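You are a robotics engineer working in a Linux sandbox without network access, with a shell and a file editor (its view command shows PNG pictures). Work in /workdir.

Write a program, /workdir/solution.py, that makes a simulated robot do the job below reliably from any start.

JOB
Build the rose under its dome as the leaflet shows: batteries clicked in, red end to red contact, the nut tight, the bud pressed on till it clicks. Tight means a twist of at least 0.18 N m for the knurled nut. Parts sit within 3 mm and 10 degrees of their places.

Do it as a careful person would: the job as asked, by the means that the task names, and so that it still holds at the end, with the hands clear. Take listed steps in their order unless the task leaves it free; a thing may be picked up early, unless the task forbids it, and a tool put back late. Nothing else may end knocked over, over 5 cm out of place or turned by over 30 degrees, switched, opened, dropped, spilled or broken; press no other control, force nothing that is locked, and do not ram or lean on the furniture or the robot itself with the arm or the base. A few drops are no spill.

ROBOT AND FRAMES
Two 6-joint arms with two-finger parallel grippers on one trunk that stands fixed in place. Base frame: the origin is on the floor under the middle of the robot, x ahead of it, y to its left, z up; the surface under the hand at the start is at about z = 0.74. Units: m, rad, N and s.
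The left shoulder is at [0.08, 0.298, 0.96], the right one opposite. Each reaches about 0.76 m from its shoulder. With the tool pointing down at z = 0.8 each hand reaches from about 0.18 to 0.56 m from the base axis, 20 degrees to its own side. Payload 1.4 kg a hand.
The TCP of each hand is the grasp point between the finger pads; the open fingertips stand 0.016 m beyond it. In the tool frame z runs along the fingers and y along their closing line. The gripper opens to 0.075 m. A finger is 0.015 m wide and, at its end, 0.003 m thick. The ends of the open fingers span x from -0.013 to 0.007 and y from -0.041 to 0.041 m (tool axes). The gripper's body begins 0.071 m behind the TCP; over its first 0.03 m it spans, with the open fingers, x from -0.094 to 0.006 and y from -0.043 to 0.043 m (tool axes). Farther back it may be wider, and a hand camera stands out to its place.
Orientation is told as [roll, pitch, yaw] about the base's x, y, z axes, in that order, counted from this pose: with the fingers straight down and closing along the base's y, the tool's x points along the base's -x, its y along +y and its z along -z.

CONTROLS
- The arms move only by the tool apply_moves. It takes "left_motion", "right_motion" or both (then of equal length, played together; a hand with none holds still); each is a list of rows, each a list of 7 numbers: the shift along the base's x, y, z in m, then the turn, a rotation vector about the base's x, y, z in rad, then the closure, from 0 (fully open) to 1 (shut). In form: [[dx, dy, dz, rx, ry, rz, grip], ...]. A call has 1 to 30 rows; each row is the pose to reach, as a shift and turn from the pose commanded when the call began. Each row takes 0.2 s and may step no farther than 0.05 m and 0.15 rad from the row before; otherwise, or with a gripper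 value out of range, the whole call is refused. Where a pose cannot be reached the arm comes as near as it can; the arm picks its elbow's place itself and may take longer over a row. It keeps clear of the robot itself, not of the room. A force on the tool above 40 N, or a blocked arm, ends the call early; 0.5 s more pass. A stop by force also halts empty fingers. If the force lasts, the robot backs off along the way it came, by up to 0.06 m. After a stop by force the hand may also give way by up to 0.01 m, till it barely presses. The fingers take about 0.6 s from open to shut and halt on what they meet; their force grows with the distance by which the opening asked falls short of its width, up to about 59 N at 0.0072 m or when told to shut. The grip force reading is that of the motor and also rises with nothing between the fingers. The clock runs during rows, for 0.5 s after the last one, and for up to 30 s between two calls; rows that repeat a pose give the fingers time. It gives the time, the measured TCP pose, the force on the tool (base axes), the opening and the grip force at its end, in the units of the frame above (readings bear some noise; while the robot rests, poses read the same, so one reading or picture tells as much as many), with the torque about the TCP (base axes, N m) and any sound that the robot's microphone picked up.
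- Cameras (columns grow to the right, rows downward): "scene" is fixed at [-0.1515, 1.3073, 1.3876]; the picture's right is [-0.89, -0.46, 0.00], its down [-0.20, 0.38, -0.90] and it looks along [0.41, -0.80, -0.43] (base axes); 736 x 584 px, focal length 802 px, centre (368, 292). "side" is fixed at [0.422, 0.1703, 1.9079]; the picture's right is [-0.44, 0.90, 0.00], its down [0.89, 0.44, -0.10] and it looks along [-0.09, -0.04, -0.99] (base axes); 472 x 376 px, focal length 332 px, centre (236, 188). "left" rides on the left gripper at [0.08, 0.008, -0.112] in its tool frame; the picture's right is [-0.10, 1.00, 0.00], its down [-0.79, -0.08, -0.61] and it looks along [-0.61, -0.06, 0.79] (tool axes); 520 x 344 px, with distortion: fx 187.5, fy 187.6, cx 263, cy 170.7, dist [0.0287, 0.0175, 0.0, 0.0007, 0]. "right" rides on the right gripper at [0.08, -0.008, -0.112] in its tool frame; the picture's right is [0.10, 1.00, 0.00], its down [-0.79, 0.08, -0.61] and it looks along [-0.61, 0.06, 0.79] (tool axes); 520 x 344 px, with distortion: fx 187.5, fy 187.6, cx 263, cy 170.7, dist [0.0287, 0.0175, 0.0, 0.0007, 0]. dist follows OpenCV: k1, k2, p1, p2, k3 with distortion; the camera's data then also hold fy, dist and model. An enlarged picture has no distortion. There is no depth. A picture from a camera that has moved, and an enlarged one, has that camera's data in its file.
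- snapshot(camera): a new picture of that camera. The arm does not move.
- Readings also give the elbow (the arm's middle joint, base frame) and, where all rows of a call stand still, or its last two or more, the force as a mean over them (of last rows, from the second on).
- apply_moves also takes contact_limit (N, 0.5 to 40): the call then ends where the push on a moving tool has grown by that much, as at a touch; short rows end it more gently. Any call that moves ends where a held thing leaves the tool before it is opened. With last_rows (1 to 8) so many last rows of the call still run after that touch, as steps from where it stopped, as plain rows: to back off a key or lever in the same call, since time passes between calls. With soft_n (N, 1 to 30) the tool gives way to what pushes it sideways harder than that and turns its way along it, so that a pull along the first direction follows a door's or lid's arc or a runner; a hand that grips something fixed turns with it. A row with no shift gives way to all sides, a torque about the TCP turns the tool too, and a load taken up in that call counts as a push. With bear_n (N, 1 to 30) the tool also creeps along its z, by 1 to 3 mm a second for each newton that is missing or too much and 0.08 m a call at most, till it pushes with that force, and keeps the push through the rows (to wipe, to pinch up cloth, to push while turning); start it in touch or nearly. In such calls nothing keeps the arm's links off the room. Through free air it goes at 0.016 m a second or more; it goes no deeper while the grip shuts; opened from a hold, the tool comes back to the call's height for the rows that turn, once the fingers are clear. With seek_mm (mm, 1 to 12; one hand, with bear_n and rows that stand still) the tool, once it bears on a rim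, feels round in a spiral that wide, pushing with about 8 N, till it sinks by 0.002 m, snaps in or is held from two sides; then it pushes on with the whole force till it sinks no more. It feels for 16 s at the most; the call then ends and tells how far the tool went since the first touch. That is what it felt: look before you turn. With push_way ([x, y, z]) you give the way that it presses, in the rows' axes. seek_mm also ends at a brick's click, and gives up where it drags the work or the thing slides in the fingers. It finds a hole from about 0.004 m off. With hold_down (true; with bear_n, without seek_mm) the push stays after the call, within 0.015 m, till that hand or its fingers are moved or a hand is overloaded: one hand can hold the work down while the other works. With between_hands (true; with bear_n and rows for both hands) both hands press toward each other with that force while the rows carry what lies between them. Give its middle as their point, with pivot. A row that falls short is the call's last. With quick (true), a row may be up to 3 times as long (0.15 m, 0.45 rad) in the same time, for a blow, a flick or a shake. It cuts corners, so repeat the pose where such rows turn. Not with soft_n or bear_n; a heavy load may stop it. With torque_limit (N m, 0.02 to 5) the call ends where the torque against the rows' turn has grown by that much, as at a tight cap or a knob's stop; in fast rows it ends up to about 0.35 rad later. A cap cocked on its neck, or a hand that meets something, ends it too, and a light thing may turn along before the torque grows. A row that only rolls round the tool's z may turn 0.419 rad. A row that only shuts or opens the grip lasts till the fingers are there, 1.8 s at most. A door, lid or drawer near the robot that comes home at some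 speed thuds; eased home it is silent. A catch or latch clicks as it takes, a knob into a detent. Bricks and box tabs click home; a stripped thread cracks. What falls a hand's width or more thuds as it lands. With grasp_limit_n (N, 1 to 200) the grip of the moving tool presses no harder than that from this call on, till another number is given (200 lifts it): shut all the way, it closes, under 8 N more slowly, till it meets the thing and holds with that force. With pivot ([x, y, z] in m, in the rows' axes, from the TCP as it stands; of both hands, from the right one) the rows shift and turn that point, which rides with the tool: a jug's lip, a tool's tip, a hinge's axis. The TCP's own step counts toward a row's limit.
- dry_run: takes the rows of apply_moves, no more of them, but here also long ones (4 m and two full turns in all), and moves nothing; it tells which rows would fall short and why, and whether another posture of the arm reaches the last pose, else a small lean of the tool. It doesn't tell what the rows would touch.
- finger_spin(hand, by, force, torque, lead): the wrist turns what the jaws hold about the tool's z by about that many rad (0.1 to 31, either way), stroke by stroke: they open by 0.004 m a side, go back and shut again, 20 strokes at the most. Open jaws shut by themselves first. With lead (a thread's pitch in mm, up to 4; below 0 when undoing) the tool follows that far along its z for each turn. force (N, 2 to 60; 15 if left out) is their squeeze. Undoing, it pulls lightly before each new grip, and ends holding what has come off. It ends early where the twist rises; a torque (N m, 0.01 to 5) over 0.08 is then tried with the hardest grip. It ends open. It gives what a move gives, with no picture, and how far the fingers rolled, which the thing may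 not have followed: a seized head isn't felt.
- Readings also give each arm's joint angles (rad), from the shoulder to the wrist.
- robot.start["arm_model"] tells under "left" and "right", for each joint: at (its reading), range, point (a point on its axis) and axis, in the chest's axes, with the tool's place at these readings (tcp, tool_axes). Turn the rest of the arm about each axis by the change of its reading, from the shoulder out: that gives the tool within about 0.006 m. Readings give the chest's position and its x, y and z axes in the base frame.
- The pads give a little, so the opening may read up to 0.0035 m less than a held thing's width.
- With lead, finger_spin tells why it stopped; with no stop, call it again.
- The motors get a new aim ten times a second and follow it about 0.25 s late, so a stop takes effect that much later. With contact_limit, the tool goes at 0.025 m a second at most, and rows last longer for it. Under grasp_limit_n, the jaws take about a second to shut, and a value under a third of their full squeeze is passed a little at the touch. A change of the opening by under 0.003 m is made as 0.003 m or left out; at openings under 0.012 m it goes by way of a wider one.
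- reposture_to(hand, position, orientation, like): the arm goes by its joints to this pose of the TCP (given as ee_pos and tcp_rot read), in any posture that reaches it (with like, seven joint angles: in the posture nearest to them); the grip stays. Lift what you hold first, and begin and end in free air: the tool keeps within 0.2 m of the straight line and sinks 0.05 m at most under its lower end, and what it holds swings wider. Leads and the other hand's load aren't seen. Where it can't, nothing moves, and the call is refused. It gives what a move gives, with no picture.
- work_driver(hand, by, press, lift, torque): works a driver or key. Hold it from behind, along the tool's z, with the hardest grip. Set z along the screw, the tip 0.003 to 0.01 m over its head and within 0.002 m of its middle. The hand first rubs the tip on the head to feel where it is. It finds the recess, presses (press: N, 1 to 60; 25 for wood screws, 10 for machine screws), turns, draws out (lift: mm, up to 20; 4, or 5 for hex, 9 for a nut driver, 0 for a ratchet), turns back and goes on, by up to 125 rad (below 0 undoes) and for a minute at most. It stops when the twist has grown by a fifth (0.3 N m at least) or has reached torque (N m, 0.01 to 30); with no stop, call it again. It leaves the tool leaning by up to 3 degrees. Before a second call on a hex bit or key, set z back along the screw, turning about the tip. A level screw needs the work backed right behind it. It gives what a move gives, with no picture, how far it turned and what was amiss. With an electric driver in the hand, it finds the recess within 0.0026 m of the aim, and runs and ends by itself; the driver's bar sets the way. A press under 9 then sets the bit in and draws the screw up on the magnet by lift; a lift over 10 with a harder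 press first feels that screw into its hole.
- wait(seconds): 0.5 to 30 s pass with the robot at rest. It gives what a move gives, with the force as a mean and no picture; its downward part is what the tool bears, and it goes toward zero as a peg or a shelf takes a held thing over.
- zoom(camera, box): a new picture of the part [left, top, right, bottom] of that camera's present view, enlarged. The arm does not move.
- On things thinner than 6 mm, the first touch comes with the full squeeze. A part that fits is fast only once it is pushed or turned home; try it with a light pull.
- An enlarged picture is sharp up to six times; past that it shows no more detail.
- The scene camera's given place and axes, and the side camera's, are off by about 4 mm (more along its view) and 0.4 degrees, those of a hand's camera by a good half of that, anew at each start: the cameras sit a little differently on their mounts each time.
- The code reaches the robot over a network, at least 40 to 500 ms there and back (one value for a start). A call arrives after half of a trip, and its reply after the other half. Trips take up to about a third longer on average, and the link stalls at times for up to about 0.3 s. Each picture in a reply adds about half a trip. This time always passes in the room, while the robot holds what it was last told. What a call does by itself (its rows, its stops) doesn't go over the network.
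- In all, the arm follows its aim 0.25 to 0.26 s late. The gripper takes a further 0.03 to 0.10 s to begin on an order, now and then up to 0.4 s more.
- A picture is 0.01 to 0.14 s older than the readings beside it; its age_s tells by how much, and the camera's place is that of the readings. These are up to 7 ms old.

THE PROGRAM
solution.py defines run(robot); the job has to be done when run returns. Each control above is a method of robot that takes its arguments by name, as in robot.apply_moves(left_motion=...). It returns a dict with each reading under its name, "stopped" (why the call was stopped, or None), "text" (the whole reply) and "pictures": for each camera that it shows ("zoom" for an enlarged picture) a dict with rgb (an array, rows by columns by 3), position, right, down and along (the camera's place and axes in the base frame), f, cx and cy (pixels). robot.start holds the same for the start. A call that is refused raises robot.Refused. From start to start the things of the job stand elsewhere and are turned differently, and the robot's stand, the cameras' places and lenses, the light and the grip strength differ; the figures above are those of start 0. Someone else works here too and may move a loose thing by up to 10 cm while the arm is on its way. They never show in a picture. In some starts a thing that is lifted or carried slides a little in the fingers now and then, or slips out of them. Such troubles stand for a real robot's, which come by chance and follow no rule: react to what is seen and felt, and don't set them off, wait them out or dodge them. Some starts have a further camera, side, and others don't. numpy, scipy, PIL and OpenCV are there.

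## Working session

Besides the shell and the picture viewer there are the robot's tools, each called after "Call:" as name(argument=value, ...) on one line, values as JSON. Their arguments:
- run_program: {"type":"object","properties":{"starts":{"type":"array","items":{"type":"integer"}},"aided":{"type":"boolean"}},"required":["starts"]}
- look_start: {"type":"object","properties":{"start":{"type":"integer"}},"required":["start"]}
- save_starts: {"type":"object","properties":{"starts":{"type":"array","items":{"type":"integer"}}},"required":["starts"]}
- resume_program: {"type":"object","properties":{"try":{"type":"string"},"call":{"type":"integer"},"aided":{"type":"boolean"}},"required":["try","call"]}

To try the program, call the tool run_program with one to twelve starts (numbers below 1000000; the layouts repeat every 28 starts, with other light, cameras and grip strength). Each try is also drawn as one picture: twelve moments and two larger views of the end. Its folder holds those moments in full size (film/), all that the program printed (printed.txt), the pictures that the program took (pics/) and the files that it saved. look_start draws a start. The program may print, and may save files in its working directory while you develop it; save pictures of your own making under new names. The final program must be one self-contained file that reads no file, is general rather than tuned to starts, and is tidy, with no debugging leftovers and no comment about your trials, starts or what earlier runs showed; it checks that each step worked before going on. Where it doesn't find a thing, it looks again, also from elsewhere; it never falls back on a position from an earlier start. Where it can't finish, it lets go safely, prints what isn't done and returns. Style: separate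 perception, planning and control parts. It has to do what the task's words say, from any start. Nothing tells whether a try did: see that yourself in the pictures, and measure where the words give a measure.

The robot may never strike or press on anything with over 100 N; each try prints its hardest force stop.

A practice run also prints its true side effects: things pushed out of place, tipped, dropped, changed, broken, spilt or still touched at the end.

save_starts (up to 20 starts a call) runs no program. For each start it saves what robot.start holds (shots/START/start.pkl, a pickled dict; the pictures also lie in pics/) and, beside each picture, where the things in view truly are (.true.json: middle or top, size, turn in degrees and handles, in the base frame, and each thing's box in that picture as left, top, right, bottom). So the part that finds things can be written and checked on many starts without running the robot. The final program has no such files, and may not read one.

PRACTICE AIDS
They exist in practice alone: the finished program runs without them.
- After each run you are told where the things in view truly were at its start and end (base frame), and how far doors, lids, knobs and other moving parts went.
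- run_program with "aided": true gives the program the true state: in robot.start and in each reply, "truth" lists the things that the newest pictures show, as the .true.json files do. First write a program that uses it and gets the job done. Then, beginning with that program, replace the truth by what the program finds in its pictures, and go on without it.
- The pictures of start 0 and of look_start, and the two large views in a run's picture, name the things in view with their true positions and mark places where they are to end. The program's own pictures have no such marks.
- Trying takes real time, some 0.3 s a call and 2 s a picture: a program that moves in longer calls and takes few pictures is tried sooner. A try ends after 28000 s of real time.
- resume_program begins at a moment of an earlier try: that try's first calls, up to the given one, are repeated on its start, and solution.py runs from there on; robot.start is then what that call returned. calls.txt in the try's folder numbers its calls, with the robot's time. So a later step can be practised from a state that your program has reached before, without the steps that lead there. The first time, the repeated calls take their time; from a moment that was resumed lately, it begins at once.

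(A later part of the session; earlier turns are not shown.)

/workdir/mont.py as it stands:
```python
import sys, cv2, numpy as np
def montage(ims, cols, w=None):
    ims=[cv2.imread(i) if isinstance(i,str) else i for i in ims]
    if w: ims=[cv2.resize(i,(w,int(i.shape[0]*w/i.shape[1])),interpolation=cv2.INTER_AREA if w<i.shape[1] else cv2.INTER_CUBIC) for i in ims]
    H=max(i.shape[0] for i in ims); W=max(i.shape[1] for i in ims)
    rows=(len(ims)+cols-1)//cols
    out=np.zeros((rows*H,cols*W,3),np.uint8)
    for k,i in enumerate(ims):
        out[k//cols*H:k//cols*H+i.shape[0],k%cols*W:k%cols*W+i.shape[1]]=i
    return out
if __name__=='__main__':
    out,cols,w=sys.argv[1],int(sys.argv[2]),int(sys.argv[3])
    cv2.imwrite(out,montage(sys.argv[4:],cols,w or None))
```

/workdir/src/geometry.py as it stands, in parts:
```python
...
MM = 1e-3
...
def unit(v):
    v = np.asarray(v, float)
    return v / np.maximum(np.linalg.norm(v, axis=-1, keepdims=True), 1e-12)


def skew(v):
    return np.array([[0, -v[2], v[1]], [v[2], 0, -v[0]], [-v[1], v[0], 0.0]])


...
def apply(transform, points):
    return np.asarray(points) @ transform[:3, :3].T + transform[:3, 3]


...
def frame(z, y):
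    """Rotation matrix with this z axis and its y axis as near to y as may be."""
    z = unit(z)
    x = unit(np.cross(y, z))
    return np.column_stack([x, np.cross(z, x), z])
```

```bash
cd /workdir; cat src/geometry.py src/kinematics.py src/armmodel.py
```

```text
import numpy as np
from scipy.spatial.transform import Rotation

# ----------------------------------------------------------------------------
# Geometry: poses are 4x4 matrices, lengths are metres, angles radians.
# ----------------------------------------------------------------------------
MM = 1e-3
DEG = np.pi / 180
X_AXIS, Y_AXIS, UP = np.eye(3)


def unit(v):
    v = np.asarray(v, float)
    return v / np.maximum(np.linalg.norm(v, axis=-1, keepdims=True), 1e-12)


def skew(v):
    return np.array([[0, -v[2], v[1]], [v[2], 0, -v[0]], [-v[1], v[0], 0.0]])


def rotation(vector):
    """Rotation matrix of a rotation vector."""
    angle = np.linalg.norm(vector)
    if angle < 1e-12:
        return np.eye(3)
    k = skew(np.asarray(vector) / angle)
    return np.eye(3) + np.sin(angle) * k + (1 - np.cos(angle)) * k @ k


def rotation_vector(matrix):
    return Rotation.from_matrix(matrix).as_rotvec()


def pose(position=(0, 0, 0), matrix=None):
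    result = np.eye(4)
    result[:3, 3] = position
    if matrix is not None:
        result[:3, :3] = matrix
    return result


def turn(axis, angle):
    return pose(matrix=rotation(np.asarray(axis, float) * angle))


def inverse(transform):
    back = transform[:3, :3].T
    return pose(-back @ transform[:3, 3], back)


def apply(transform, points):
    return np.asarray(points) @ transform[:3, :3].T + transform[:3, 3]


def shifted(transform, offset):
    """The pose moved by an offset given in its parent frame."""
    return pose(transform[:3, 3] + offset, transform[:3, :3])


def nudged(transform, twist):
    """The pose shifted by twist[:3] and turned about its own origin by twist[3:]."""
    return pose(transform[:3, 3] + twist[:3], rotation(twist[3:]) @ transform[:3, :3])


def difference(goal, start):
    """The twist for which nudged(start, twist) is goal."""
    return np.r_[goal[:3, 3] - start[:3, 3], rotation_vector(goal[:3, :3] @ start[:3, :3].T)]


def wrap(angle, period=2 * np.pi):
    return (angle + period / 2) % period - period / 2


def frame(z, y):
    """Rotation matrix with this z axis and its y axis as near to y as may be."""
    z = unit(z)
    x = unit(np.cross(y, z))
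    return np.column_stack([x, np.cross(z, x), z])
import numpy as np
from scipy.spatial.transform import Rotation
from geometry import *

# ----------------------------------------------------------------------------
# Kinematics of the two arms.
# ----------------------------------------------------------------------------
HANDS = ("left", "right")
TOOL_DOWN = np.diag([-1.0, 1.0, -1.0])
SHOULDER_HEIGHT = 0.96
UPPER_ARM, FOREARM = 0.264, np.hypot(0.245, 0.06)
FOREARM_BEND = np.arctan2(0.06, 0.245)
WRIST_LINK = 0.074
WRIST_IN_TOOL = np.array([-0.044, 0.0, -0.1663])
JOINT_LOW = np.array([-2.583, -1.536, 0.035, -1.536, 0.035, -2.059])
JOINT_HIGH = np.array([3.019, 2.059, 3.054, 1.536, 3.107, 2.059])
JOINT_HOME = np.array([0, 0, 0.5, 0.5, 0.5, 0]) * np.pi


class Chain:
    """Forward and closed-form inverse kinematics of one arm."""

    def __init__(self, hand):
        self.side = side = 1.0 if hand == "left" else -1.0
        self.foot = np.array([0.06, 0.3 * side, SHOULDER_HEIGHT])
        self.points = self.foot + np.array([[0, 0, 0], [0.02, 0, 0], [0.02, 0, 0.264], [0.265, 0, 0.324],
                                            [0.265, 0, 0.25], [0.265, 0, 0.2147]])
        self.axes = np.array([[0, 0, -side], [0, 1, 0], [0, 1, 0], [0, 1, 0], [side, 0, 0], [0, 0, side]], float)
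        self.tool = pose(self.foot + [0.221, 0, 0.0837], TOOL_DOWN)

    def links(self, joints):
        """Joint points, joint axes and the tool pose."""
        carried = np.eye(4)
        points, axes = np.empty((6, 3)), np.empty((6, 3))
        for i in range(6):
            points[i], axes[i] = apply(carried, self.points[i]), carried[:3, :3] @ self.axes[i]
            spin = rotation(self.axes[i] * (joints[i] - JOINT_HOME[i]))
            carried = carried @ pose(self.points[i] - spin @ self.points[i], spin)
        return points, axes, carried @ self.tool

    def forward(self, joints):
        return self.links(joints)[2]

    def jacobian(self, joints, point=None):
        points, axes, tool = self.links(joints)
        point = tool[:3, 3] if point is None else point
        return np.vstack([np.cross(axes, point - points).T, axes.T])

    def solve(self, tools):
        """Joint angles for one tool pose or a stack of them; NaN where out of reach."""
        tools = np.asarray(tools)
        x, z = tools[..., :3, 0], tools[..., :3, 2]
        wrist = tools[..., :3, 3] + tools[..., :3, :3] @ WRIST_IN_TOOL - self.foot
        heading = np.arctan2(wrist[..., 1], wrist[..., 0])
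        zero = np.zeros_like(heading)
        ahead = np.stack([np.cos(heading), np.sin(heading), zero], -1)
        across = np.stack([-np.sin(heading), np.cos(heading), zero], -1)
        pitch = np.arctan2(-z[..., 2], (z * ahead).sum(-1))
        pitch = wrap(pitch - np.pi / 2) + np.pi / 2
        swing = np.arcsin(np.clip((z * across).sum(-1), -1, 1))
        top = np.sin(pitch)[..., None] * ahead + np.cos(pitch)[..., None] * UP
        roll = np.arctan2((np.cross(top, -x) * -z).sum(-1), (top * -x).sum(-1))
        out = np.hypot(wrist[..., 0], wrist[..., 1]) - 0.02 - WRIST_LINK * np.cos(pitch)
        high = wrist[..., 2] + WRIST_LINK * np.sin(pitch)
        with np.errstate(invalid="ignore"):
            elbow = np.arccos((out ** 2 + high ** 2 - UPPER_ARM ** 2 - FOREARM ** 2) / (2 * UPPER_ARM * FOREARM))
        lean = np.arctan2(out, high) - np.arctan2(FOREARM * np.sin(elbow), UPPER_ARM + FOREARM * np.cos(elbow))
        elbow = elbow + FOREARM_BEND
        return np.stack([-self.side * heading, lean, elbow, pitch + np.pi / 2 - lean - elbow,
                         np.pi / 2 + self.side * swing, self.side * roll], -1)

    @staticmethod
    def slack(joints):
        """How far the joints stand from their nearest end; negative beyond it."""
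        room = np.minimum(joints - JOINT_LOW, JOINT_HIGH - joints)
        room[..., 2] = np.minimum(room[..., 2], joints[..., 2] - FOREARM_BEND - 0.2)
        return np.nan_to_num(room.min(-1), nan=-1.0)


CHAINS = {hand: Chain(hand) for hand in HANDS}


def read_tool(reply, hand):
    matrix = Rotation.from_euler("xyz", reply[hand + "_tcp_rot"]).as_matrix() @ TOOL_DOWN
    return pose(reply[hand + "_ee_pos"], matrix)


def read_joints(reply, hand):
    return np.delete(np.array(reply[hand + "_joint angles"], float), 2)
import numpy as np
from geometry import *
from kinematics import *

# ----------------------------------------------------------------------------
# Where an arm truly is, given what its motors read.
# ----------------------------------------------------------------------------
JOINT_STIFFNESS = np.array([80.0, 80.0, 80.0, 10.0, 10.0, 10.0])
LINK_MASSES = np.array([1.47, 0.98, 0.47, 0.40, 0.70])
JOINT_SCATTER = np.array([1.1, 0.6, 0.6, 0.6, 0.8, 0.8]) * 1e-3


def camera_mount(side):
    axes = np.array([[-0.0973 * side, 0.9953, 0.0], [-0.7873, -0.077 * side, -0.6117]])
    return pose([0.0796, 0.0079 * side, -0.1115], frame(np.cross(*axes), axes[1]))


class ArmModel:
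    """An arm with its errors: camera seat, joint zeros, flex, play and the seat of its foot."""

    SEAT, ZERO, FLEX, PLAY, LAG, FOOT = (slice(6 * i, 6 * i + 6) for i in range(6))
    USUAL = np.r_[np.zeros(12), [0, 0.8, 1.0, 5.0, 8.0, 0], [0, 0, 0, 1.5, 1.5, 0],
                  [-300, -60, -50, -50, -100, -130], np.zeros(6)] * 1e-3
    DOUBT = np.r_[[2.5, 2.5, 4, 4, 4, 4], [20, 20, 20, 35, 30, 30], [0.01, 0.4, 0.6, 2, 4, 0.01],
                  [0.01, 0.01, 0.01, 1.5, 1.5, 0.01], [100, 40, 30, 30, 60, 60], [15, 15, 15, 15, 15, 0.01]] * 1e-3

    def __init__(self, hand):
        self.hand = hand
        self.chain = CHAINS[hand]
        self.mount = camera_mount(self.chain.side)
        self.values = self.USUAL.copy()
        self.covariance = np.diag(self.DOUBT ** 2)

    @property
    def foot(self):
        shift = self.values[self.FOOT]
        return pose(self.chain.foot + shift[:3], rotation(shift[3:])) @ pose(-self.chain.foot)

    @property
    def camera_in_tool(self):
        seat = self.values[self.SEAT]
        return self.mount @ pose(seat[:3], rotation(seat[3:]))

    def weight_torques(self, joints):
        points, axes, tool = self.chain.links(joints)
        centres = np.vstack([(points[1:5] + points[2:6]) / 2, apply(tool, [-0.044, 0, -0.09])])
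        arms = centres[None] - points[:, None]
        carried = np.arange(6)[:, None] <= np.arange(1, 6)[None]
        moments = np.cross(arms, -9.81 * UP) * (LINK_MASSES * carried)[..., None]
        return (moments.sum(1) * axes).sum(1)

    def terms(self, joints, lag):
        """Matrix that turns the zero, flex, play and lag values into joint errors."""
        torque = self.weight_torques(joints)
        lag = np.clip(lag, [-0.007, -0.06, -0.06, -0.06, -0.02, -0.02], [0.007, 0.06, 0.06, 0.06, 0.02, 0.02])
        return np.hstack([np.eye(6), np.diag(torque), np.diag(np.tanh(torque / 0.03)), np.diag(lag)])

    def joint_errors(self, joints, lag):
        return self.terms(joints, lag) @ self.values[self.ZERO.start:self.LAG.stop]

    def tool(self, joints, lag):
        """True tool pose at these readings; lag is the command less the reading."""
        return self.foot @ self.chain.forward(joints + self.joint_errors(joints, lag))

    def solve(self, tools):
        """Readings that give these true tool poses, flex left aside."""
        return self.chain.solve(inverse(self.foot) @ tools) - self.values[self.ZERO]

    def readings_for(self, tool, lag=np.zeros(6)):
        """Readings that give exactly this true tool pose."""
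        joints = self.chain.solve(inverse(self.foot) @ tool)
        return joints - self.joint_errors(joints - self.values[self.ZERO], lag)

    def camera(self, joints, lag):
        """True camera pose, and how it changes with the model's values and with the joints."""
        terms = self.terms(joints, lag)
        true = joints + terms @ self.values[self.ZERO.start:self.LAG.stop]
        placed = self.chain.forward(true) @ self.camera_in_tool
        by_joints = self.chain.jacobian(true, placed[:3, 3])
        by_foot = np.eye(6)
        by_foot[:3, 3:] = -skew(placed[:3, 3] - self.chain.foot)
        by_seat = np.kron(np.eye(2), placed[:3, :3])
        return self.foot @ placed, np.hstack([by_seat, by_joints @ terms, by_foot]), by_joints
```

```bash
cd /workdir; cat src/views.py src/calibration.py
```

```text
from functools import cached_property
import cv2
import numpy as np
from geometry import *
from kinematics import *

# ----------------------------------------------------------------------------
# Pictures and their colours.
# ----------------------------------------------------------------------------


def given_pose(picture):
    return pose(picture["position"], frame(picture["along"], picture["down"]))


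class View:
    """A picture without distortion, with the pose of its camera and that pose's covariance."""

    def __init__(self, camera, picture):
        self.camera = camera
        self.rgb = np.ascontiguousarray(picture["rgb"])
        self.focal = float(picture["f"])
        self.centre = np.array([picture["cx"], picture["cy"]]) - 0.5
        self.size = np.array(self.rgb.shape[1::-1])
        if picture.get("dist") is not None:
            flat = np.array([[self.focal, 0, self.centre[0]], [0, self.focal, self.centre[1]], [0, 0, 1]])
            lens = flat.copy()
            lens[1, 1] = picture.get("fy", self.focal)
            maps = cv2.initUndistortRectifyMap(lens, np.array(picture["dist"], float), None, flat,
                                               tuple(map(int, self.size)), cv2.CV_32FC1)
            self.rgb = cv2.remap(self.rgb, *maps, cv2.INTER_CUBIC, borderMode=cv2.BORDER_REPLICATE)
        self.given = self.pose = given_pose(picture)
        self.covariance = np.diag([4 * MM] * 3 + [0.4 * DEG] * 3) ** 2
        self.joints = self.lag = None
        self.hands = []

    def project(self, points):
        """Pixels and depths of points."""
        local = (points - self.pose[:3, 3]) @ self.pose[:3, :3]
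        depth = local[..., 2]
        return local[..., :2] * (self.focal / np.maximum(depth, 0.01))[..., None] + self.centre, depth

    def rays(self, pixels):
        flat = (np.asarray(pixels, float) - self.centre) / self.focal
        return unit(np.concatenate([flat, np.ones_like(flat[..., :1])], -1) @ self.pose[:3, :3].T)

    def inside(self, pixels, margin=0):
        return ((pixels >= margin) & (pixels <= self.size - 1 - margin)).all(-1)

    def pixel_slopes(self, points):
        """How the pixels of points change with the points: (..., 2, 3)."""
        local = (points - self.pose[:3, 3]) @ self.pose[:3, :3]
        depth = np.maximum(local[..., 2:], 0.01)
        axes = self.pose[:3, :3].T
        return (axes[:2] - (local[..., :2] / depth)[..., None] * axes[2]) * (self.focal / depth)[..., None]
import itertools
import cv2
import numpy as np
from geometry import *
from kinematics import *
from armmodel import *
from views import *

# ----------------------------------------------------------------------------
# Calibration: the arms' errors and the fixed cameras' places, from pictures of the bench.
# ----------------------------------------------------------------------------


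def triangulate(origins, rays):
    """The point nearest to these rays, and how widely they cross."""
    across = np.eye(3) - rays[:, :, None] * rays[:, None, :]
    total = across.sum(0)
    point = np.linalg.solve(total + 1e-9 * np.eye(3), (across @ origins[:, :, None]).sum(0)[:, 0])
    return point, np.linalg.eigvalsh(total)[0] / len(rays)


class Calibration:
    """Bundle adjustment over picture features, with the cameras tied to the arm models."""

    def __init__(self):
        self.arms = {hand: ArmModel(hand) for hand in HANDS}
        self.fixed = {}
        self.views, self.features, self.links = [], [], []
        self.points = np.zeros((0, 3))
        self.sift = cv2.SIFT_create(nfeatures=900, contrastThreshold=0.02, enable_precise_upscale=True)

    def place(self, view):
        """Gives the view its true pose as far as it is known."""
        if view.camera in HANDS:
            arm = self.arms[view.camera]
            view.pose, _, by_joints = arm.camera(view.joints, view.lag)
            view.covariance = (by_joints * JOINT_SCATTER ** 2) @ by_joints.T + np.diag([0.1 * MM] * 3 + [3e-4] * 3) ** 2
        elif view.camera in self.fixed:
            view.pose = nudged(view.given, self.fixed[view.camera])
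            view.covariance = np.diag([0.7 * MM] * 3 + [5e-4] * 3) ** 2

    def add(self, view, mask=None):
        keys, words = self.sift.detectAndCompute(cv2.cvtColor(view.rgb, cv2.COLOR_RGB2GRAY), mask)
        if len(keys) < 15:
            return
        pixels, sizes = np.array([key.pt for key in keys]), np.array([key.size for key in keys])
        self.views.append(view)
        self.features.append((pixels, sizes, np.sqrt(words / words.sum(1, keepdims=True))))
        last = len(self.views) - 1
        for other in range(last):
            if view.camera in HANDS or view.camera != self.views[other].camera:
                self.links += [((other, i), (last, j)) for i, j in self._match(other, last)]

    def _match(self, a, b):
        (pixels_a, _, words_a), (pixels_b, _, words_b) = self.features[a], self.features[b]
        likeness = words_a @ words_b.T
        rows = np.arange(len(likeness))
        best, mutual = likeness.argmax(1), likeness.argmax(0)
        first = likeness[rows, best]
        likeness[rows, best] = 0
        sure = (1 - first < 0.64 * (1 - likeness.max(1))) & (mutual[best] == rows)
        view_a, view_b = self.views[a], self.views[b]
        line = unit(view_b.pose[:3, 3] - view_a.pose[:3, 3])
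        skewness = (np.cross(view_a.rays(pixels_a), line) * view_b.rays(pixels_b[best])).sum(1)
        rows = rows[sure & (abs(skewness) < 0.2)]
        if len(rows) < 12:
            return []
        slack = 1.2 * np.sqrt(max(view_a.focal, view_b.focal) / min(view_a.focal, view_b.focal))
        _, kept = cv2.findFundamentalMat(pixels_a[rows], pixels_b[best[rows]], cv2.FM_RANSAC, slack, 0.99, 300)
        if kept is None or kept.sum() < 12:
            return []
        return [(i, best[i]) for i in rows[kept.ravel() > 0]]

    def _tracks(self):
        parent = {}

        def root(key):
            while parent.setdefault(key, key) != key:
                parent[key] = key = parent[parent[key]]
            return key

        for a, b in self.links:
            parent[root(a)] = root(b)
        groups = {}
        for key in list(parent):
            groups.setdefault(root(key), []).append(key)
        return [group for group in groups.values() if 3 <= len(group) == len({index for index, _ in group})]

    def _sightings(self):
        """Points, and for each sighting: view, point, pixel and weight."""
        points, rows = [], []
        for track in self._tracks():
            origins = np.array([self.views[v].pose[:3, 3] for v, _ in track])
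            rays = np.array([self.views[v].rays(self.features[v][0][i]) for v, i in track])
            point, crossing = triangulate(origins, rays)
            if crossing > 0.004 and ((point - origins) * rays).sum(1).min() > 0.05:
                rows += [(v, len(points), *self.features[v][0][i], 1 / max(1, self.features[v][1][i] / 4))
                         for v, i in track]
                points.append(point)
        rows = np.array(rows).reshape(-1, 5)
        return np.array(points), rows[:, 0].astype(int), rows[:, 1].astype(int), rows[:, 2:4], rows[:, 4]

    def _cameras(self, values, blocks):
        """Puts the views where these values say; gives their poses' slopes by the values."""
        slopes = np.zeros((len(self.views), 6, len(values)))
        for hand in HANDS:
            self.arms[hand].values = values[blocks[hand]].copy()
        for index, view in enumerate(self.views):
            if view.camera in HANDS:
                scatter = values[blocks[index]]
                view.pose, by_values, by_joints = self.arms[view.camera].camera(view.joints + scatter, view.lag)
                slopes[index, :, blocks[view.camera]], slopes[index, :, blocks[index]] = by_values, by_joints
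            else:
                self.fixed[view.camera] = values[blocks[view.camera]].copy()
                view.pose = nudged(view.given, self.fixed[view.camera])
                slopes[index, :, blocks[view.camera]] = np.eye(6)
        return slopes.reshape(-1, len(values))

    def adjust(self, scales):
        """Solves with an ever narrower robust loss; gives the number of good sightings for each hand."""
        points, seen_in, seen_point, pixels, trust = self._sightings()
        if len(points) < 30:
            return dict.fromkeys(HANDS, 0)
        unknowns = {hand: (arm.values, arm.USUAL, arm.DOUBT) for hand, arm in self.arms.items()}
        for index, view in enumerate(self.views):
            if view.camera in HANDS:
                unknowns[index] = (np.zeros(6), np.zeros(6), JOINT_SCATTER)
            else:
                unknowns[view.camera] = (self.fixed.get(view.camera, np.zeros(6)), np.zeros(6),
                                         np.array([4 * MM] * 3 + [0.35 * DEG] * 3))
        values, usual, doubt = (np.concatenate(column) for column in zip(*unknowns.values()))
        ends = itertools.accumulate(len(entry[0]) for entry in unknowns.values())
        blocks = {key: slice(end - len(entry[0]), end) for (key, entry), end in zip(unknowns.items(), ends)}
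        count = len(self.views)
        for scale in scales:
            slopes = self._cameras(values, blocks)
            misses, by_point, by_camera = np.zeros((len(pixels), 2)), np.zeros((len(pixels), 2, 3)), np.zeros((len(pixels), 2, 6))
            for index, view in enumerate(self.views):
                mine = seen_in == index
                there = points[seen_point[mine]]
                misses[mine], by_point[mine] = view.project(there)[0] - pixels[mine], view.pixel_slopes(there)
                by_camera[mine, :, 3:] = np.cross(by_point[mine], (there - view.pose[:3, 3])[:, None])
            by_camera[..., :3] = -by_point
            sizes = np.linalg.norm(misses, axis=1) * trust
            weights = trust / np.hypot(1, sizes / scale) / max(scale / 2, 0.25)
            misses *= weights[:, None]
            by_point *= weights[:, None, None]
            by_camera *= weights[:, None, None]
            point_t, camera_t = by_point.transpose(0, 2, 1), by_camera.transpose(0, 2, 1)
            point_info, point_pull = np.tile(10 * np.eye(3), (len(points), 1, 1)), np.zeros((len(points), 3, 1))
            camera_info, camera_pull = np.zeros((count, 6, 6)), np.zeros((count, 6, 1))
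            mixed = np.zeros((count, len(points), 6, 3))
            np.add.at(point_info, seen_point, point_t @ by_point)
            np.add.at(point_pull, seen_point, point_t @ misses[..., None])
            np.add.at(camera_info, seen_in, camera_t @ by_camera)
            np.add.at(camera_pull, seen_in, camera_t @ misses[..., None])
            mixed[seen_in, seen_point] = camera_t @ by_point
            point_spread = np.linalg.inv(point_info)
            gain = (mixed @ point_spread).transpose(0, 2, 1, 3).reshape(6 * count, -1)
            mixed = mixed.transpose(0, 2, 1, 3).reshape(6 * count, -1)
            reduced = -gain @ mixed.T
            for index in range(count):
                reduced[6 * index:6 * index + 6, 6 * index:6 * index + 6] += camera_info[index]
            information = slopes.T @ reduced @ slopes + np.diag(doubt ** -2)
            pull = slopes.T @ (camera_pull.ravel() - gain @ point_pull.ravel()) + (values - usual) / doubt ** 2
            step = -np.linalg.solve(information, pull)
            values = values + step
            points = points - (point_spread @ (point_pull + (mixed.T @ slopes @ step).reshape(-1, 3, 1)))[..., 0]
        self._cameras(values, blocks)
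        spread = np.linalg.inv(information)
        for hand, arm in self.arms.items():
            arm.covariance = spread[blocks[hand], blocks[hand]]
        good = sizes < 1
        self.points = points[np.bincount(seen_point[good], minlength=len(points)) >= 3]
        cameras = np.array([view.camera for view in self.views])
        return {hand: int((cameras[seen_in[good]] == hand).sum()) for hand in HANDS}

    def solve(self):
        self.adjust([20, 20, 10, 10, 5, 3, 2, 1.5])
        return self.adjust([3, 2, 1, 1, 0.6, 0.5, 0.5, 0.5, 0.5])
```

```bash
cd /workdir; cat dev/basic.py dev/calib_log.py dev/show.py; cat solution.py
```

```text
"""Minimal driver for experiments."""
import sys; sys.path.insert(0,'/workdir/src')
import pickle, time
from kinematics import *
np.set_printoptions(precision=4,suppress=True,linewidth=200)
class Basic:
    def __init__(s,robot):
        s.r=robot; s.last=robot.start; s.cmd={h:read_tool(robot.start,h) for h in HANDS}; s.grip={h:0 for h in HANDS}; s.log=[]
    def sync(s,h,T):
        e=Rotation.from_matrix(T[:3,:3]@TOOL_DOWN).as_euler('xyz')
        s.last=s.r.reposture_to(hand=h,position=list(T[:3,3]),orientation=list(e)); s.cmd[h]=T
    def play(s,h,Ts,grip=None,**kw):
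        if grip is not None: s.grip[h]=grip
        for i in range(0,len(Ts),30):
            part=Ts[i:i+30]
            rows=[list(map(float,difference(T,s.cmd[h])))+[s.grip[h]] for T in part]
            s.last=s.r.apply_moves(**{h+'_motion':rows},**kw); s.cmd[h]=part[-1]
            if s.last['stopped']: print('STOPPED',s.last['stopped']); break
        return s.last
    def line(s,h,T,step=0.04,hold=0,**kw):
        d=difference(T,s.cmd[h]); n=int(max(1,np.ceil(np.linalg.norm(d[:3])/step),np.ceil(np.linalg.norm(d[3:])/0.14)))
        return s.play(h,[nudged(s.cmd[h],d*(i+1)/n) for i in range(n)]+[T]*hold,**kw)
    def joint(s,h,T,**kw):
        c=CHAINS[h]; a=c.solve(s.cmd[h]); b=c.solve(T); n=1
        while True:
            Ts=[c.forward(a+(b-a)*i/n) for i in range(n+1)]
            d=np.array([difference(Ts[i+1],Ts[i]) for i in range(n)])
            if np.linalg.norm(d[:,:3],axis=1).max()<0.045 and np.linalg.norm(d[:,3:],axis=1).max()<0.14: break
            n+=1
        return s.play(h,Ts[1:],**kw)
    def pic(s,cam,box=None,**tag):
        r=s.r.snapshot(camera=cam) if box is None else s.r.zoom(camera=cam,box=[float(b) for b in box])
        p=r['pictures'][cam if box is None else 'zoom']
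        s.log.append(dict(cam=cam,box=box,pic=p,state={k:v for k,v in s.last.items() if k not in('pictures','truth','text')},cmd=dict(s.cmd),**tag))
        return p
    def save(s,name='log.pkl'): pickle.dump(s.log,open(name,'wb'))
def tool(p,heading,tilt,swing=0,roll=0):
    return pose(p,rotation(UP*heading)@rotation(Y_AXIS*-tilt)@rotation(X_AXIS*swing)@rotation(UP*roll)@TOOL_DOWN)
def project(p,X):
    d=np.asarray(X)-p['position']; z=d@p['along']
    return np.stack([p['cx']+p['f']*(d@p['right'])/z,p['cy']+p['f']*(d@p['down'])/z],-1)
GRIP_PTS=np.array([[0,0.041,0.016],[0,-0.041,0.016],[-0.094,0.05,-0.071],[-0.094,-0.05,-0.071],[0.1,0.02,-0.112],[0.1,-0.02,-0.112],[-0.1,0,-0.2]])
MOUNT={h:pose([0.0797,0.0079*s,-0.1116],np.array([[-0.0973*s,0.9953,0],[-0.7873,-0.077*s,-0.6117],[-0.6089,-0.0595*s,0.7911]]).T) for h,s in (('left',1),('right',-1))}
def boxpts(lo,hi,st=0.012):
    g=np.stack(np.meshgrid(*[np.linspace(a,b,int((b-a)/st)+2) for a,b in zip(lo,hi)]),-1).reshape(-1,3); return g
def crude_gripper(w):
    P=[boxpts([-0.1,-0.06,-0.11],[0.01,0.06,-0.06]),boxpts([-0.08,-0.035,-0.28],[-0.01,0.035,-0.11],0.02),boxpts([0.0,-0.012,-0.125],[0.075,0.012,-0.105]),boxpts([0.065,-0.025,-0.14],[0.11,0.025,-0.095])]
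    for z in np.linspace(-0.06,0.016,8):
        u=(0.016-z)/0.076
        for s in (1,-1): P.append(boxpts([-0.013-0.08*u,w/2,z],[0.007,w/2+0.003+0.03*u,z+1e-4])*[1,s,1])
    return np.vstack(P)
def crude_clear(T,G,obst):
    P=apply(T,G); low=np.full(len(P),0.772)
    for x,y,r,z in obst: low=np.where(np.hypot(P[:,0]-x,P[:,1]-y)<r+0.03,np.maximum(low,z+0.022),low)
    low=np.where((P[:,0]>0.62),np.maximum(low,0.78+(P[:,0]-0.62)*1.8),low); low=np.where(P[:,0]<0.2,np.maximum(low,0.92),low)
    return (P[:,2]>low).all()
def crude_go(b,h,T,G,obst):
    c=CHAINS[h]
    def ok(A,B):
        a,q=c.solve(A),c.solve(B)
        return c.slack(a)>0 and c.slack(q)>0.02 and all(crude_clear(c.forward(a+(q-a)*u),G,obst) for u in np.linspace(0.05,1,20))
    A=b.cmd[h]
    if ok(A,T): b.joint(h,T); return True
    def up(A,k):
        q=c.solve(A); q[1]-=k; q[3]+=0.3*k; q[3]=min(q[3],1.45); return c.forward(q)
    for k in (0.1,0.2,0.35,0.5,0.7):
        A1,T1=up(A,k),up(T,k)
        if ok(A,A1) and ok(A1,T1) and ok(T1,T): b.joint(h,A1); b.joint(h,T1); b.joint(h,T); return True
    return False
def aim(h,X,d,az,el,v,spin):
    """tool pose whose camera sees X at distance d from azimuth/elevation, v rad above the optical axis"""
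    ray=-np.array([np.cos(el)*np.cos(az),np.cos(el)*np.sin(az),np.sin(el)])
    R=frame(ray,[-np.cos(az),-np.sin(az),0.3])@rotation(UP*spin)@rotation(X_AXIS*-v)
    return pose(X-ray*d,R)@inverse(MOUNT[h])
def zoom_on(b,cam,X,size,**tag):
    if cam in HANDS:
        C=read_tool(b.last,cam)@MOUNT[cam]; y=apply(inverse(C),X); f=187.5; W,H=520,344; cx,cy=263,170.7; x=y[:2]/y[2]; r2=x@x; x=x*(1+.0287*r2+.0175*r2*r2); u,v=cx+f*x[0],cy+f*x[1]; hh=max(f*size/y[2]*(1+r2)**.5,H/6.5)
    else:
        p=b.r.start['pictures'][cam]; u,v=project(p,X); H,W=p['rgb'].shape[:2]; hh=max(p['f']*size/((X-p['position'])@p['along']),H/6.5)
    hh=min(hh,H); ww=hh*W/H; l=np.clip(u-ww/2,0,W-ww); t=np.clip(v-hh/2,0,H-hh)
    return b.pic(cam,[l,t,l+ww,t+hh],**tag)
import sys; sys.path.insert(0,'/workdir/dev')
from basic import *
from calibration import *
def to_view(e,cal):
    v=View(e['cam'],e['pic']); h=e['cam']
    if h in HANDS:
        a=cal.arms[h]; v.joints=a.chain.solve(v.given@inverse(a.mount)); v.lag=a.chain.solve(e['cmd'][h])-read_joints(e['state'],h)
    cal.place(v); return v
def crude_mask(v):
    if v.camera not in HANDS: return None
    m=np.full(v.rgb.shape[:2],255,np.uint8); dark=(v.rgb.max(2)<85).astype(np.uint8); dark[:125]=0; dark[:,:110]=0; dark[:,430:]=0
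    m[cv2.dilate(dark,np.ones((9,9)))>0]=0; m[235:,140:400]=0; return m
if __name__=='__main__':
    cal=Calibration(); t=time.time()
    l6=pickle.load(open('/workdir/runs/006_start0/log.pkl','rb')); l7=pickle.load(open('/workdir/runs/007_start0/log.pkl','rb'))
    use=[e for e in l6 if e['cam'] not in HANDS]+[e for e in l6 if e['cam'] in HANDS][::2]+[e for e in l7[:128] if e['box'] is None]
    for e in use:
        v=to_view(e,cal); e['view']=v; cal.add(v,crude_mask(v))
    print(time.time()-t,len(cal.views)); print(cal.solve(),time.time()-t)
    for h,a in cal.arms.items(): print(np.c_[a.values.reshape(6,6),np.sqrt(np.diag(a.covariance)).reshape(6,6)].round(4)*1e3)
    print(cal.fixed)
    out=[]
    for i,e in enumerate(l7):
        v=to_view(e,cal)
        if e['cam'] in HANDS and e['box'] is not None and 'view' in l7[i-1]: v.pose=l7[i-1]['view'].pose
        v.part=e.get('part'); v.index=i; v.zoom=e['box'] is not None
        v.tools={h:cal.arms[h].tool(read_joints(e['state'],h),CHAINS[h].solve(e['cmd'][h])-read_joints(e['state'],h)) for h in HANDS}; v.widths={h:e['state'][h+'_width'] for h in HANDS}
        if e['cam'] in HANDS: v.tools[e['cam']]=v.pose@inverse(cal.arms[e['cam']].camera_in_tool)
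        out.append(v)
    cal.sift=None; cal.views=cal.features=cal.links=None
    pickle.dump((cal,out),open('/workdir/tmp/views7.pkl','wb'))
import sys,pickle,cv2; sys.path.insert(0,'/workdir')
from mont import montage
log=pickle.load(open(sys.argv[1]+'/log.pkl','rb')); names=sys.argv[4:]
ims=[]
for i,e in enumerate(log):
    if e.get('part') in names and e['box'] is not None:
        im=e['pic']['rgb'][:,:,::-1].copy(); cv2.putText(im,str(i),(4,20),0,.7,(255,255,0),2); ims.append(im)
cv2.imwrite('/workdir/tmp/a.jpg',montage(ims,int(sys.argv[2]),int(sys.argv[3]) or None),[1,90])
import sys; sys.path.insert(0,'/workdir/dev')
from basic import *
def run(robot):
    b=Basic(robot); t0=time.time(); h='right'; c=CHAINS[h]; out=[]
    def rec(tag):
        s=b.last; out.append(dict(tag=tag,qc=c.solve(b.cmd[h]),q=read_joints(s,h),T=read_tool(s,h),F=s.get(h+'_mean force',s[h+'_force']),M=s[h+'_torque'],t=s['t'],w=s[h+'_width'],gf=s[h+'_grip_force'],stopped=s['stopped']))
    T0=tool([0.42,-0.07,0.83],0.3,0.0); b.joint(h,shifted(T0,[0,0,.1]),grip=1); b.line(h,T0); q0=c.solve(T0)
    for k in [1,2,3,4,5,6,7,8,7,6,5,4,3,2,1,0,-1,-2,-3,-4,-3,-2,-1,0,1,2,3,4]:
        b.play(h,[c.forward(q0+k*0.003*np.array([1,1,-1,1,1,1]))]); rec('step')
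    for i in range(3): b.last=robot.wait(seconds=1); rec('wait')
    b.line(h,T0); rec('home')
    T1=tool([0.42,-0.07,0.77],0.3,0.0); b.line(h,T1,step=0.01); rec('low')
    for k in range(1,22):
        b.play(h,[shifted(T1,[0,0,-.002*k])]*3); rec('press')
    for k in range(20,0,-3):
        b.play(h,[shifted(T1,[0,0,-.002*k])]*3); rec('release')
    b.line(h,shifted(T1,[0,0,0.01])); rec('up')
    r=b.line(h,shifted(T1,[0,0,-0.03]),step=0.002,contact_limit=3); rec('contact'); print(r['text'])
    r=robot.apply_moves(right_motion=[[0,0,0,0,0,0,1]]*5); b.last=r; rec('still')
    r=robot.apply_moves(right_motion=[[0,0,0,0,0,0,1]]*15,bear_n=10); b.last=r; rec('bear'); print(r['text'])
    r=robot.apply_moves(right_motion=[[0,0,0,0,0,0,1]]*3); b.last=r; rec('still')
    r=robot.apply_moves(right_motion=[[0,0,.01,0,0,0,1],[0,0,.02,0,0,0,1],[0,0,.03,0,0,0,1]]); b.last=r; rec('up30')
    pickle.dump(out,open('out.pkl','wb')); print(time.time()-t0)
```

View /workdir/start0/pics/000_scene.png

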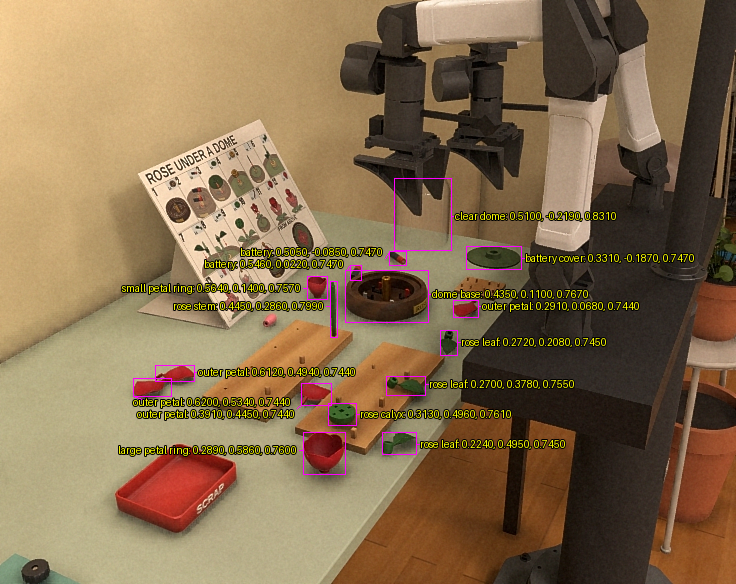

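```bash
cd /workdir; ls shots/0 shots/0/pics; cat shots/0/pics/*scene*.true.json | head -c 5000; python3 dev/show.py runs/007_start0 3 0 base
```

```text
shots/0:
pics
start.pkl

shots/0/pics:
000_left.json
000_left.png
000_left.true.json
000_right.json
000_right.png
000_right.true.json
000_scene.json
000_scene.png
000_scene.true.json
000_side.json
000_side.png
000_side.true.json
{"time_s": 0.0, "things": [{"name": "dome base", "centre": [0.435, 0.11, 0.767], "size": [0.152, 0.152, 0.054], "yaw": -95.0, "tilt": 0, "foot_top_z": [0.74, 0.794], "box": [345, 270, 428, 322]}, {"name": "battery cover", "centre": [0.331, -0.187, 0.747], "size": [0.112, 0.112, 0.014], "yaw": 110.0, "tilt": 0, "foot_top_z": [0.74, 0.754], "box": [466, 246, 521, 269]}, {"name": "rose stem", "centre": [0.445, 0.286, 0.799], "size": [0.006, 0.006, 0.112], "yaw": -89.0, "tilt": 0, "foot_top_z": [0.743, 0.855], "box": [330, 281, 337, 337]}, {"name": "rose leaf", "centre": [0.224, 0.495, 0.745], "size": [0.057, 0.03, 0.022], "yaw": -115.0, "tilt": 24, "foot_top_z": [0.722, 0.768], "box": [382, 432, 416, 454]}, {"name": "rose leaf", "centre": [0.272, 0.208, 0.745], "size": [0.057, 0.03, 0.022], "yaw": 107.0, "tilt": 24, "foot_top_z": [0.722, 0.768], "box": [440, 330, 457, 355]}, {"name": "rose leaf", "centre": [0.27, 0.378, 0.755], "size": [0.057, 0.03, 0.022], "yaw": -164.0, "tilt": 28, "foot_top_z": [0.731, 0.779], "box": [386, 376, 425, 395]}, {"name": "rose calyx", "centre": [0.313, 0.496, 0.761], "size": [0.039, 0.039, 0.019], "yaw": -114.0, "tilt": 0, "foot_top_z": [0.752, 0.771], "box": [328, 403, 356, 425]}, {"name": "outer petal", "centre": [0.62, 0.534, 0.744], "size": [0.031, 0.045, 0.053], "yaw": 78.0, "tilt": 60, "foot_top_z": [0.715, 0.772], "box": [133, 378, 171, 396]}, {"name": "outer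 petal", "centre": [0.391, 0.445, 0.744], "size": [0.031, 0.045, 0.053], "yaw": -83.0, "tilt": 66, "foot_top_z": [0.718, 0.771], "box": [301, 383, 331, 405]}, {"name": "outer petal", "centre": [0.612, 0.494, 0.744], "size": [0.031, 0.045, 0.053], "yaw": -141.0, "tilt": 66, "foot_top_z": [0.718, 0.771], "box": [155, 365, 194, 381]}, {"name": "outer petal", "centre": [0.291, 0.068, 0.744], "size": [0.031, 0.045, 0.053], "yaw": 89.0, "tilt": 66, "foot_top_z": [0.718, 0.771], "box": [453, 300, 478, 317]}, {"name": "large petal ring", "centre": [0.289, 0.586, 0.76], "size": [0.053, 0.053, 0.04], "yaw": 100.0, "tilt": 0, "foot_top_z": [0.74, 0.78], "box": [303, 432, 345, 474]}, {"name": "small petal ring", "centre": [0.564, 0.14, 0.757], "size": [0.037, 0.037, 0.035], "yaw": -157.0, "tilt": 0, "foot_top_z": [0.74, 0.775], "box": [307, 276, 327, 299]}, {"name": "clear dome", "centre": [0.51, -0.219, 0.831], "size": [0.122, 0.122, 0.182], "yaw": -50.0, "tilt": 0, "foot_top_z": [0.74, 0.922], "box": [394, 178, 451, 250]}, {"name": "battery", "centre": [0.546, 0.022, 0.747], "size": [0.05, 0.014, 0.014], "yaw": -74.0, "tilt": 0, "foot_top_z": [0.74, 0.754], "box": [350, 265, 361, 280]}, {"name": "battery", "centre": [0.505, -0.085, 0.747], "size": [0.05, 0.014, 0.014], "yaw": 146.0, "tilt": 0, "foot_top_z": [0.74, 0.754], "box": [389, 251, 406, 265]}]}
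```

View /workdir/tmp/a.jpg

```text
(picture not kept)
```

```bash
cd /workdir; cat >> src/geometry.py <<'EOF'


def adjoint(transform):
    """Matrix that takes a twist in the pose's own axes to its parent frame."""
    result = np.kron(np.eye(2), transform[:3, :3])
    result[:3, 3:] = skew(transform[:3, 3]) @ transform[:3, :3]
    return result


def spread(shift, angle):
    """Covariance of a pose from its doubt along and about each axis."""
    return np.diag(np.r_[np.ones(3) * shift, np.ones(3) * angle] ** 2)
EOF
cat > src/meshes.py <<'EOF'
from functools import cached_property
import numpy as np
from geometry import *

# ----------------------------------------------------------------------------
# Triangle meshes. The builders take millimetres.
# ----------------------------------------------------------------------------
RED, GREEN, PINK, BRASS, DARK, BROWN, WOOD, WHITE, GLASS, TABLE = range(10)
UNKNOWN = -1


class Solid:
    """A skin over a stack of rings, with one colour or one for each band."""

    def __init__(self, rings, colour, closed=False):
        rings = np.asarray(rings, float) * MM
        count, around = rings.shape[:2]
        index = np.arange(count * around).reshape(count, around)
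        lower, upper = (index, np.roll(index, -1, 0)) if closed else (index[:-1], index[1:])
        quads = np.stack([lower, np.roll(lower, -1, 1), np.roll(upper, -1, 1), upper], -1).reshape(-1, 4)
        self.points = rings.reshape(-1, 3)
        self.faces = quads[:, [0, 1, 2, 0, 2, 3]].reshape(-1, 3)
        self.colours = np.repeat(np.broadcast_to(colour, len(lower)), 2 * around)
        if np.linalg.det((self.points - self.points.mean(0))[self.faces]).sum() < 0:
            self.faces = self.faces[:, ::-1]

    def at(self, transform):
        self.points = apply(transform, self.points)
        return self


def lathe(profile, colour, around=32, closed=False, square=()):
    """A turned solid from (radius, height) pairs; the rings listed in square are squares of that half width."""
    angles = np.arange(around) * 2 * np.pi / around
    circle = np.stack([np.cos(angles), np.sin(angles)], 1)
    rings = []
    for index, (radius, height) in enumerate(profile):
        scale = 1 / abs(circle).max(1, keepdims=True) if index in square else 1 + (np.pi / around) ** 2 / 3
        rings.append(np.column_stack([circle * scale * max(radius, 1e-3), np.full(around, height)]))
    return Solid(rings, colour, closed)


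def capped(rings, colour):
    rings = np.asarray(rings, float)
    ends = [ring.mean(0) + (ring - ring.mean(0)) * 1e-3 for ring in rings[[0, -1]]]
    return Solid([ends[0], *rings, ends[1]], colour)


def block(low, high, colour):
    outline = [(low[0], low[1]), (high[0], low[1]), (high[0], high[1]), (low[0], high[1])]
    return capped([[(x, y, z) for x, y in outline] for z in (low[2], high[2])], colour)


def sheet(grid, thickness, colour):
    """A thin wall about a grid of points."""
    half = unit(np.cross(np.gradient(grid, axis=0), np.gradient(grid, axis=1))) * thickness / 2
    share = np.r_[1e-3, np.ones(len(grid)), 1e-3][:, None, None]
    rows = np.r_[0, np.arange(len(grid)), -1]
    return Solid(np.hstack([grid[rows] + half[rows] * share, (grid[rows] - half[rows] * share)[:, ::-1]]), colour)


class Mesh:
    """Solids joined into one body, with the edges that can show in a picture."""

    def __init__(self, *solids):
        starts = np.cumsum([0] + [len(solid.points) for solid in solids])
        self.points = np.vstack([solid.points for solid in solids])
        self.faces = np.vstack([solid.faces + start for solid, start in zip(solids, starts)])
        self.colours = np.concatenate([solid.colours for solid in solids])
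        corners = self.points[self.faces]
        normals = np.cross(corners[:, 1] - corners[:, 0], corners[:, 2] - corners[:, 0])
        self.areas = np.linalg.norm(normals, axis=1) / 2
        self.normals = normals / np.maximum(2 * self.areas, 1e-30)[:, None]
        self.offsets = (self.normals * corners[:, 0]).sum(1)
        self.middle = (self.points.min(0) + self.points.max(0)) / 2
        self.radius = np.linalg.norm(self.points - self.middle, axis=1).max()
        pairs = np.stack([self.faces, np.roll(self.faces, -1, 1)], -1).reshape(-1, 2)
        keys = pairs.min(1) * len(self.points) + pairs.max(1)
        order = np.argsort(keys, kind="stable")
        twins = np.flatnonzero(np.diff(keys[order]) == 0)
        self.edges, self.sides = pairs[order[twins]], np.stack([order[twins], order[twins + 1]], 1) // 3
        first, second = self.normals[self.sides.T]
        along = unit(self.points[self.edges[:, 1]] - self.points[self.edges[:, 0]])
        self.convex = (np.cross(first, second) * along).sum(1) > 0
        self.marked = ((first * second).sum(1) < 0.77) | (np.ptp(self.colours[self.sides], axis=1) > 0)

    def outline(self, eye):
        """Edges seen from the eye, each with a seen face on its left; those faces; which edges are silhouettes."""
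        left, right = (self.normals @ eye > self.offsets)[self.sides.T]
        chosen = np.flatnonzero(((left != right) & self.convex) | (left & right & self.marked))
        flip = ~left[chosen]
        return (np.where(flip[:, None], self.edges[chosen, ::-1], self.edges[chosen]),
                self.sides[chosen, flip.astype(int)], (left != right)[chosen])

    def scatter(self, gap):
        """Points about this far apart on the surface, and the faces that they lie on."""
        count = int(self.areas.sum() / gap ** 2 * 6) + 50
        faces = np.searchsorted(np.cumsum(self.areas), (np.arange(count) + 0.5) / count * self.areas.sum())
        u, v = np.sqrt(np.arange(count) * 0.7548777 % 1), np.arange(count) * 0.5698403 % 1
        points = (self.points[self.faces[faces]] * np.stack([1 - u, u * (1 - v), u * v], 1)[..., None]).sum(1)
        points, faces = np.vstack([self.points[self.faces[:, 0]], points]), np.r_[np.arange(len(self.faces)), faces]
        kept = np.unique(np.floor(points / gap).astype(int), axis=0, return_index=True)[1]
        return points[kept], faces[kept]
EOF
cat > dev/colors.py <<'EOF'
import sys,pickle,json,cv2,numpy as np
sys.path.insert(0,'/workdir')
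from mont import montage
ims=[]
for s in range(28):
    st=pickle.load(open(f'/workdir/shots/{s}/start.pkl','rb'))
    ims.append(st['pictures']['scene']['rgb'][:,:,::-1].copy())
cv2.imwrite('/workdir/tmp/a.jpg',montage(ims,6,330),[1,90])
EOF
python3 dev/colors.py
```

```text
(no output)
```

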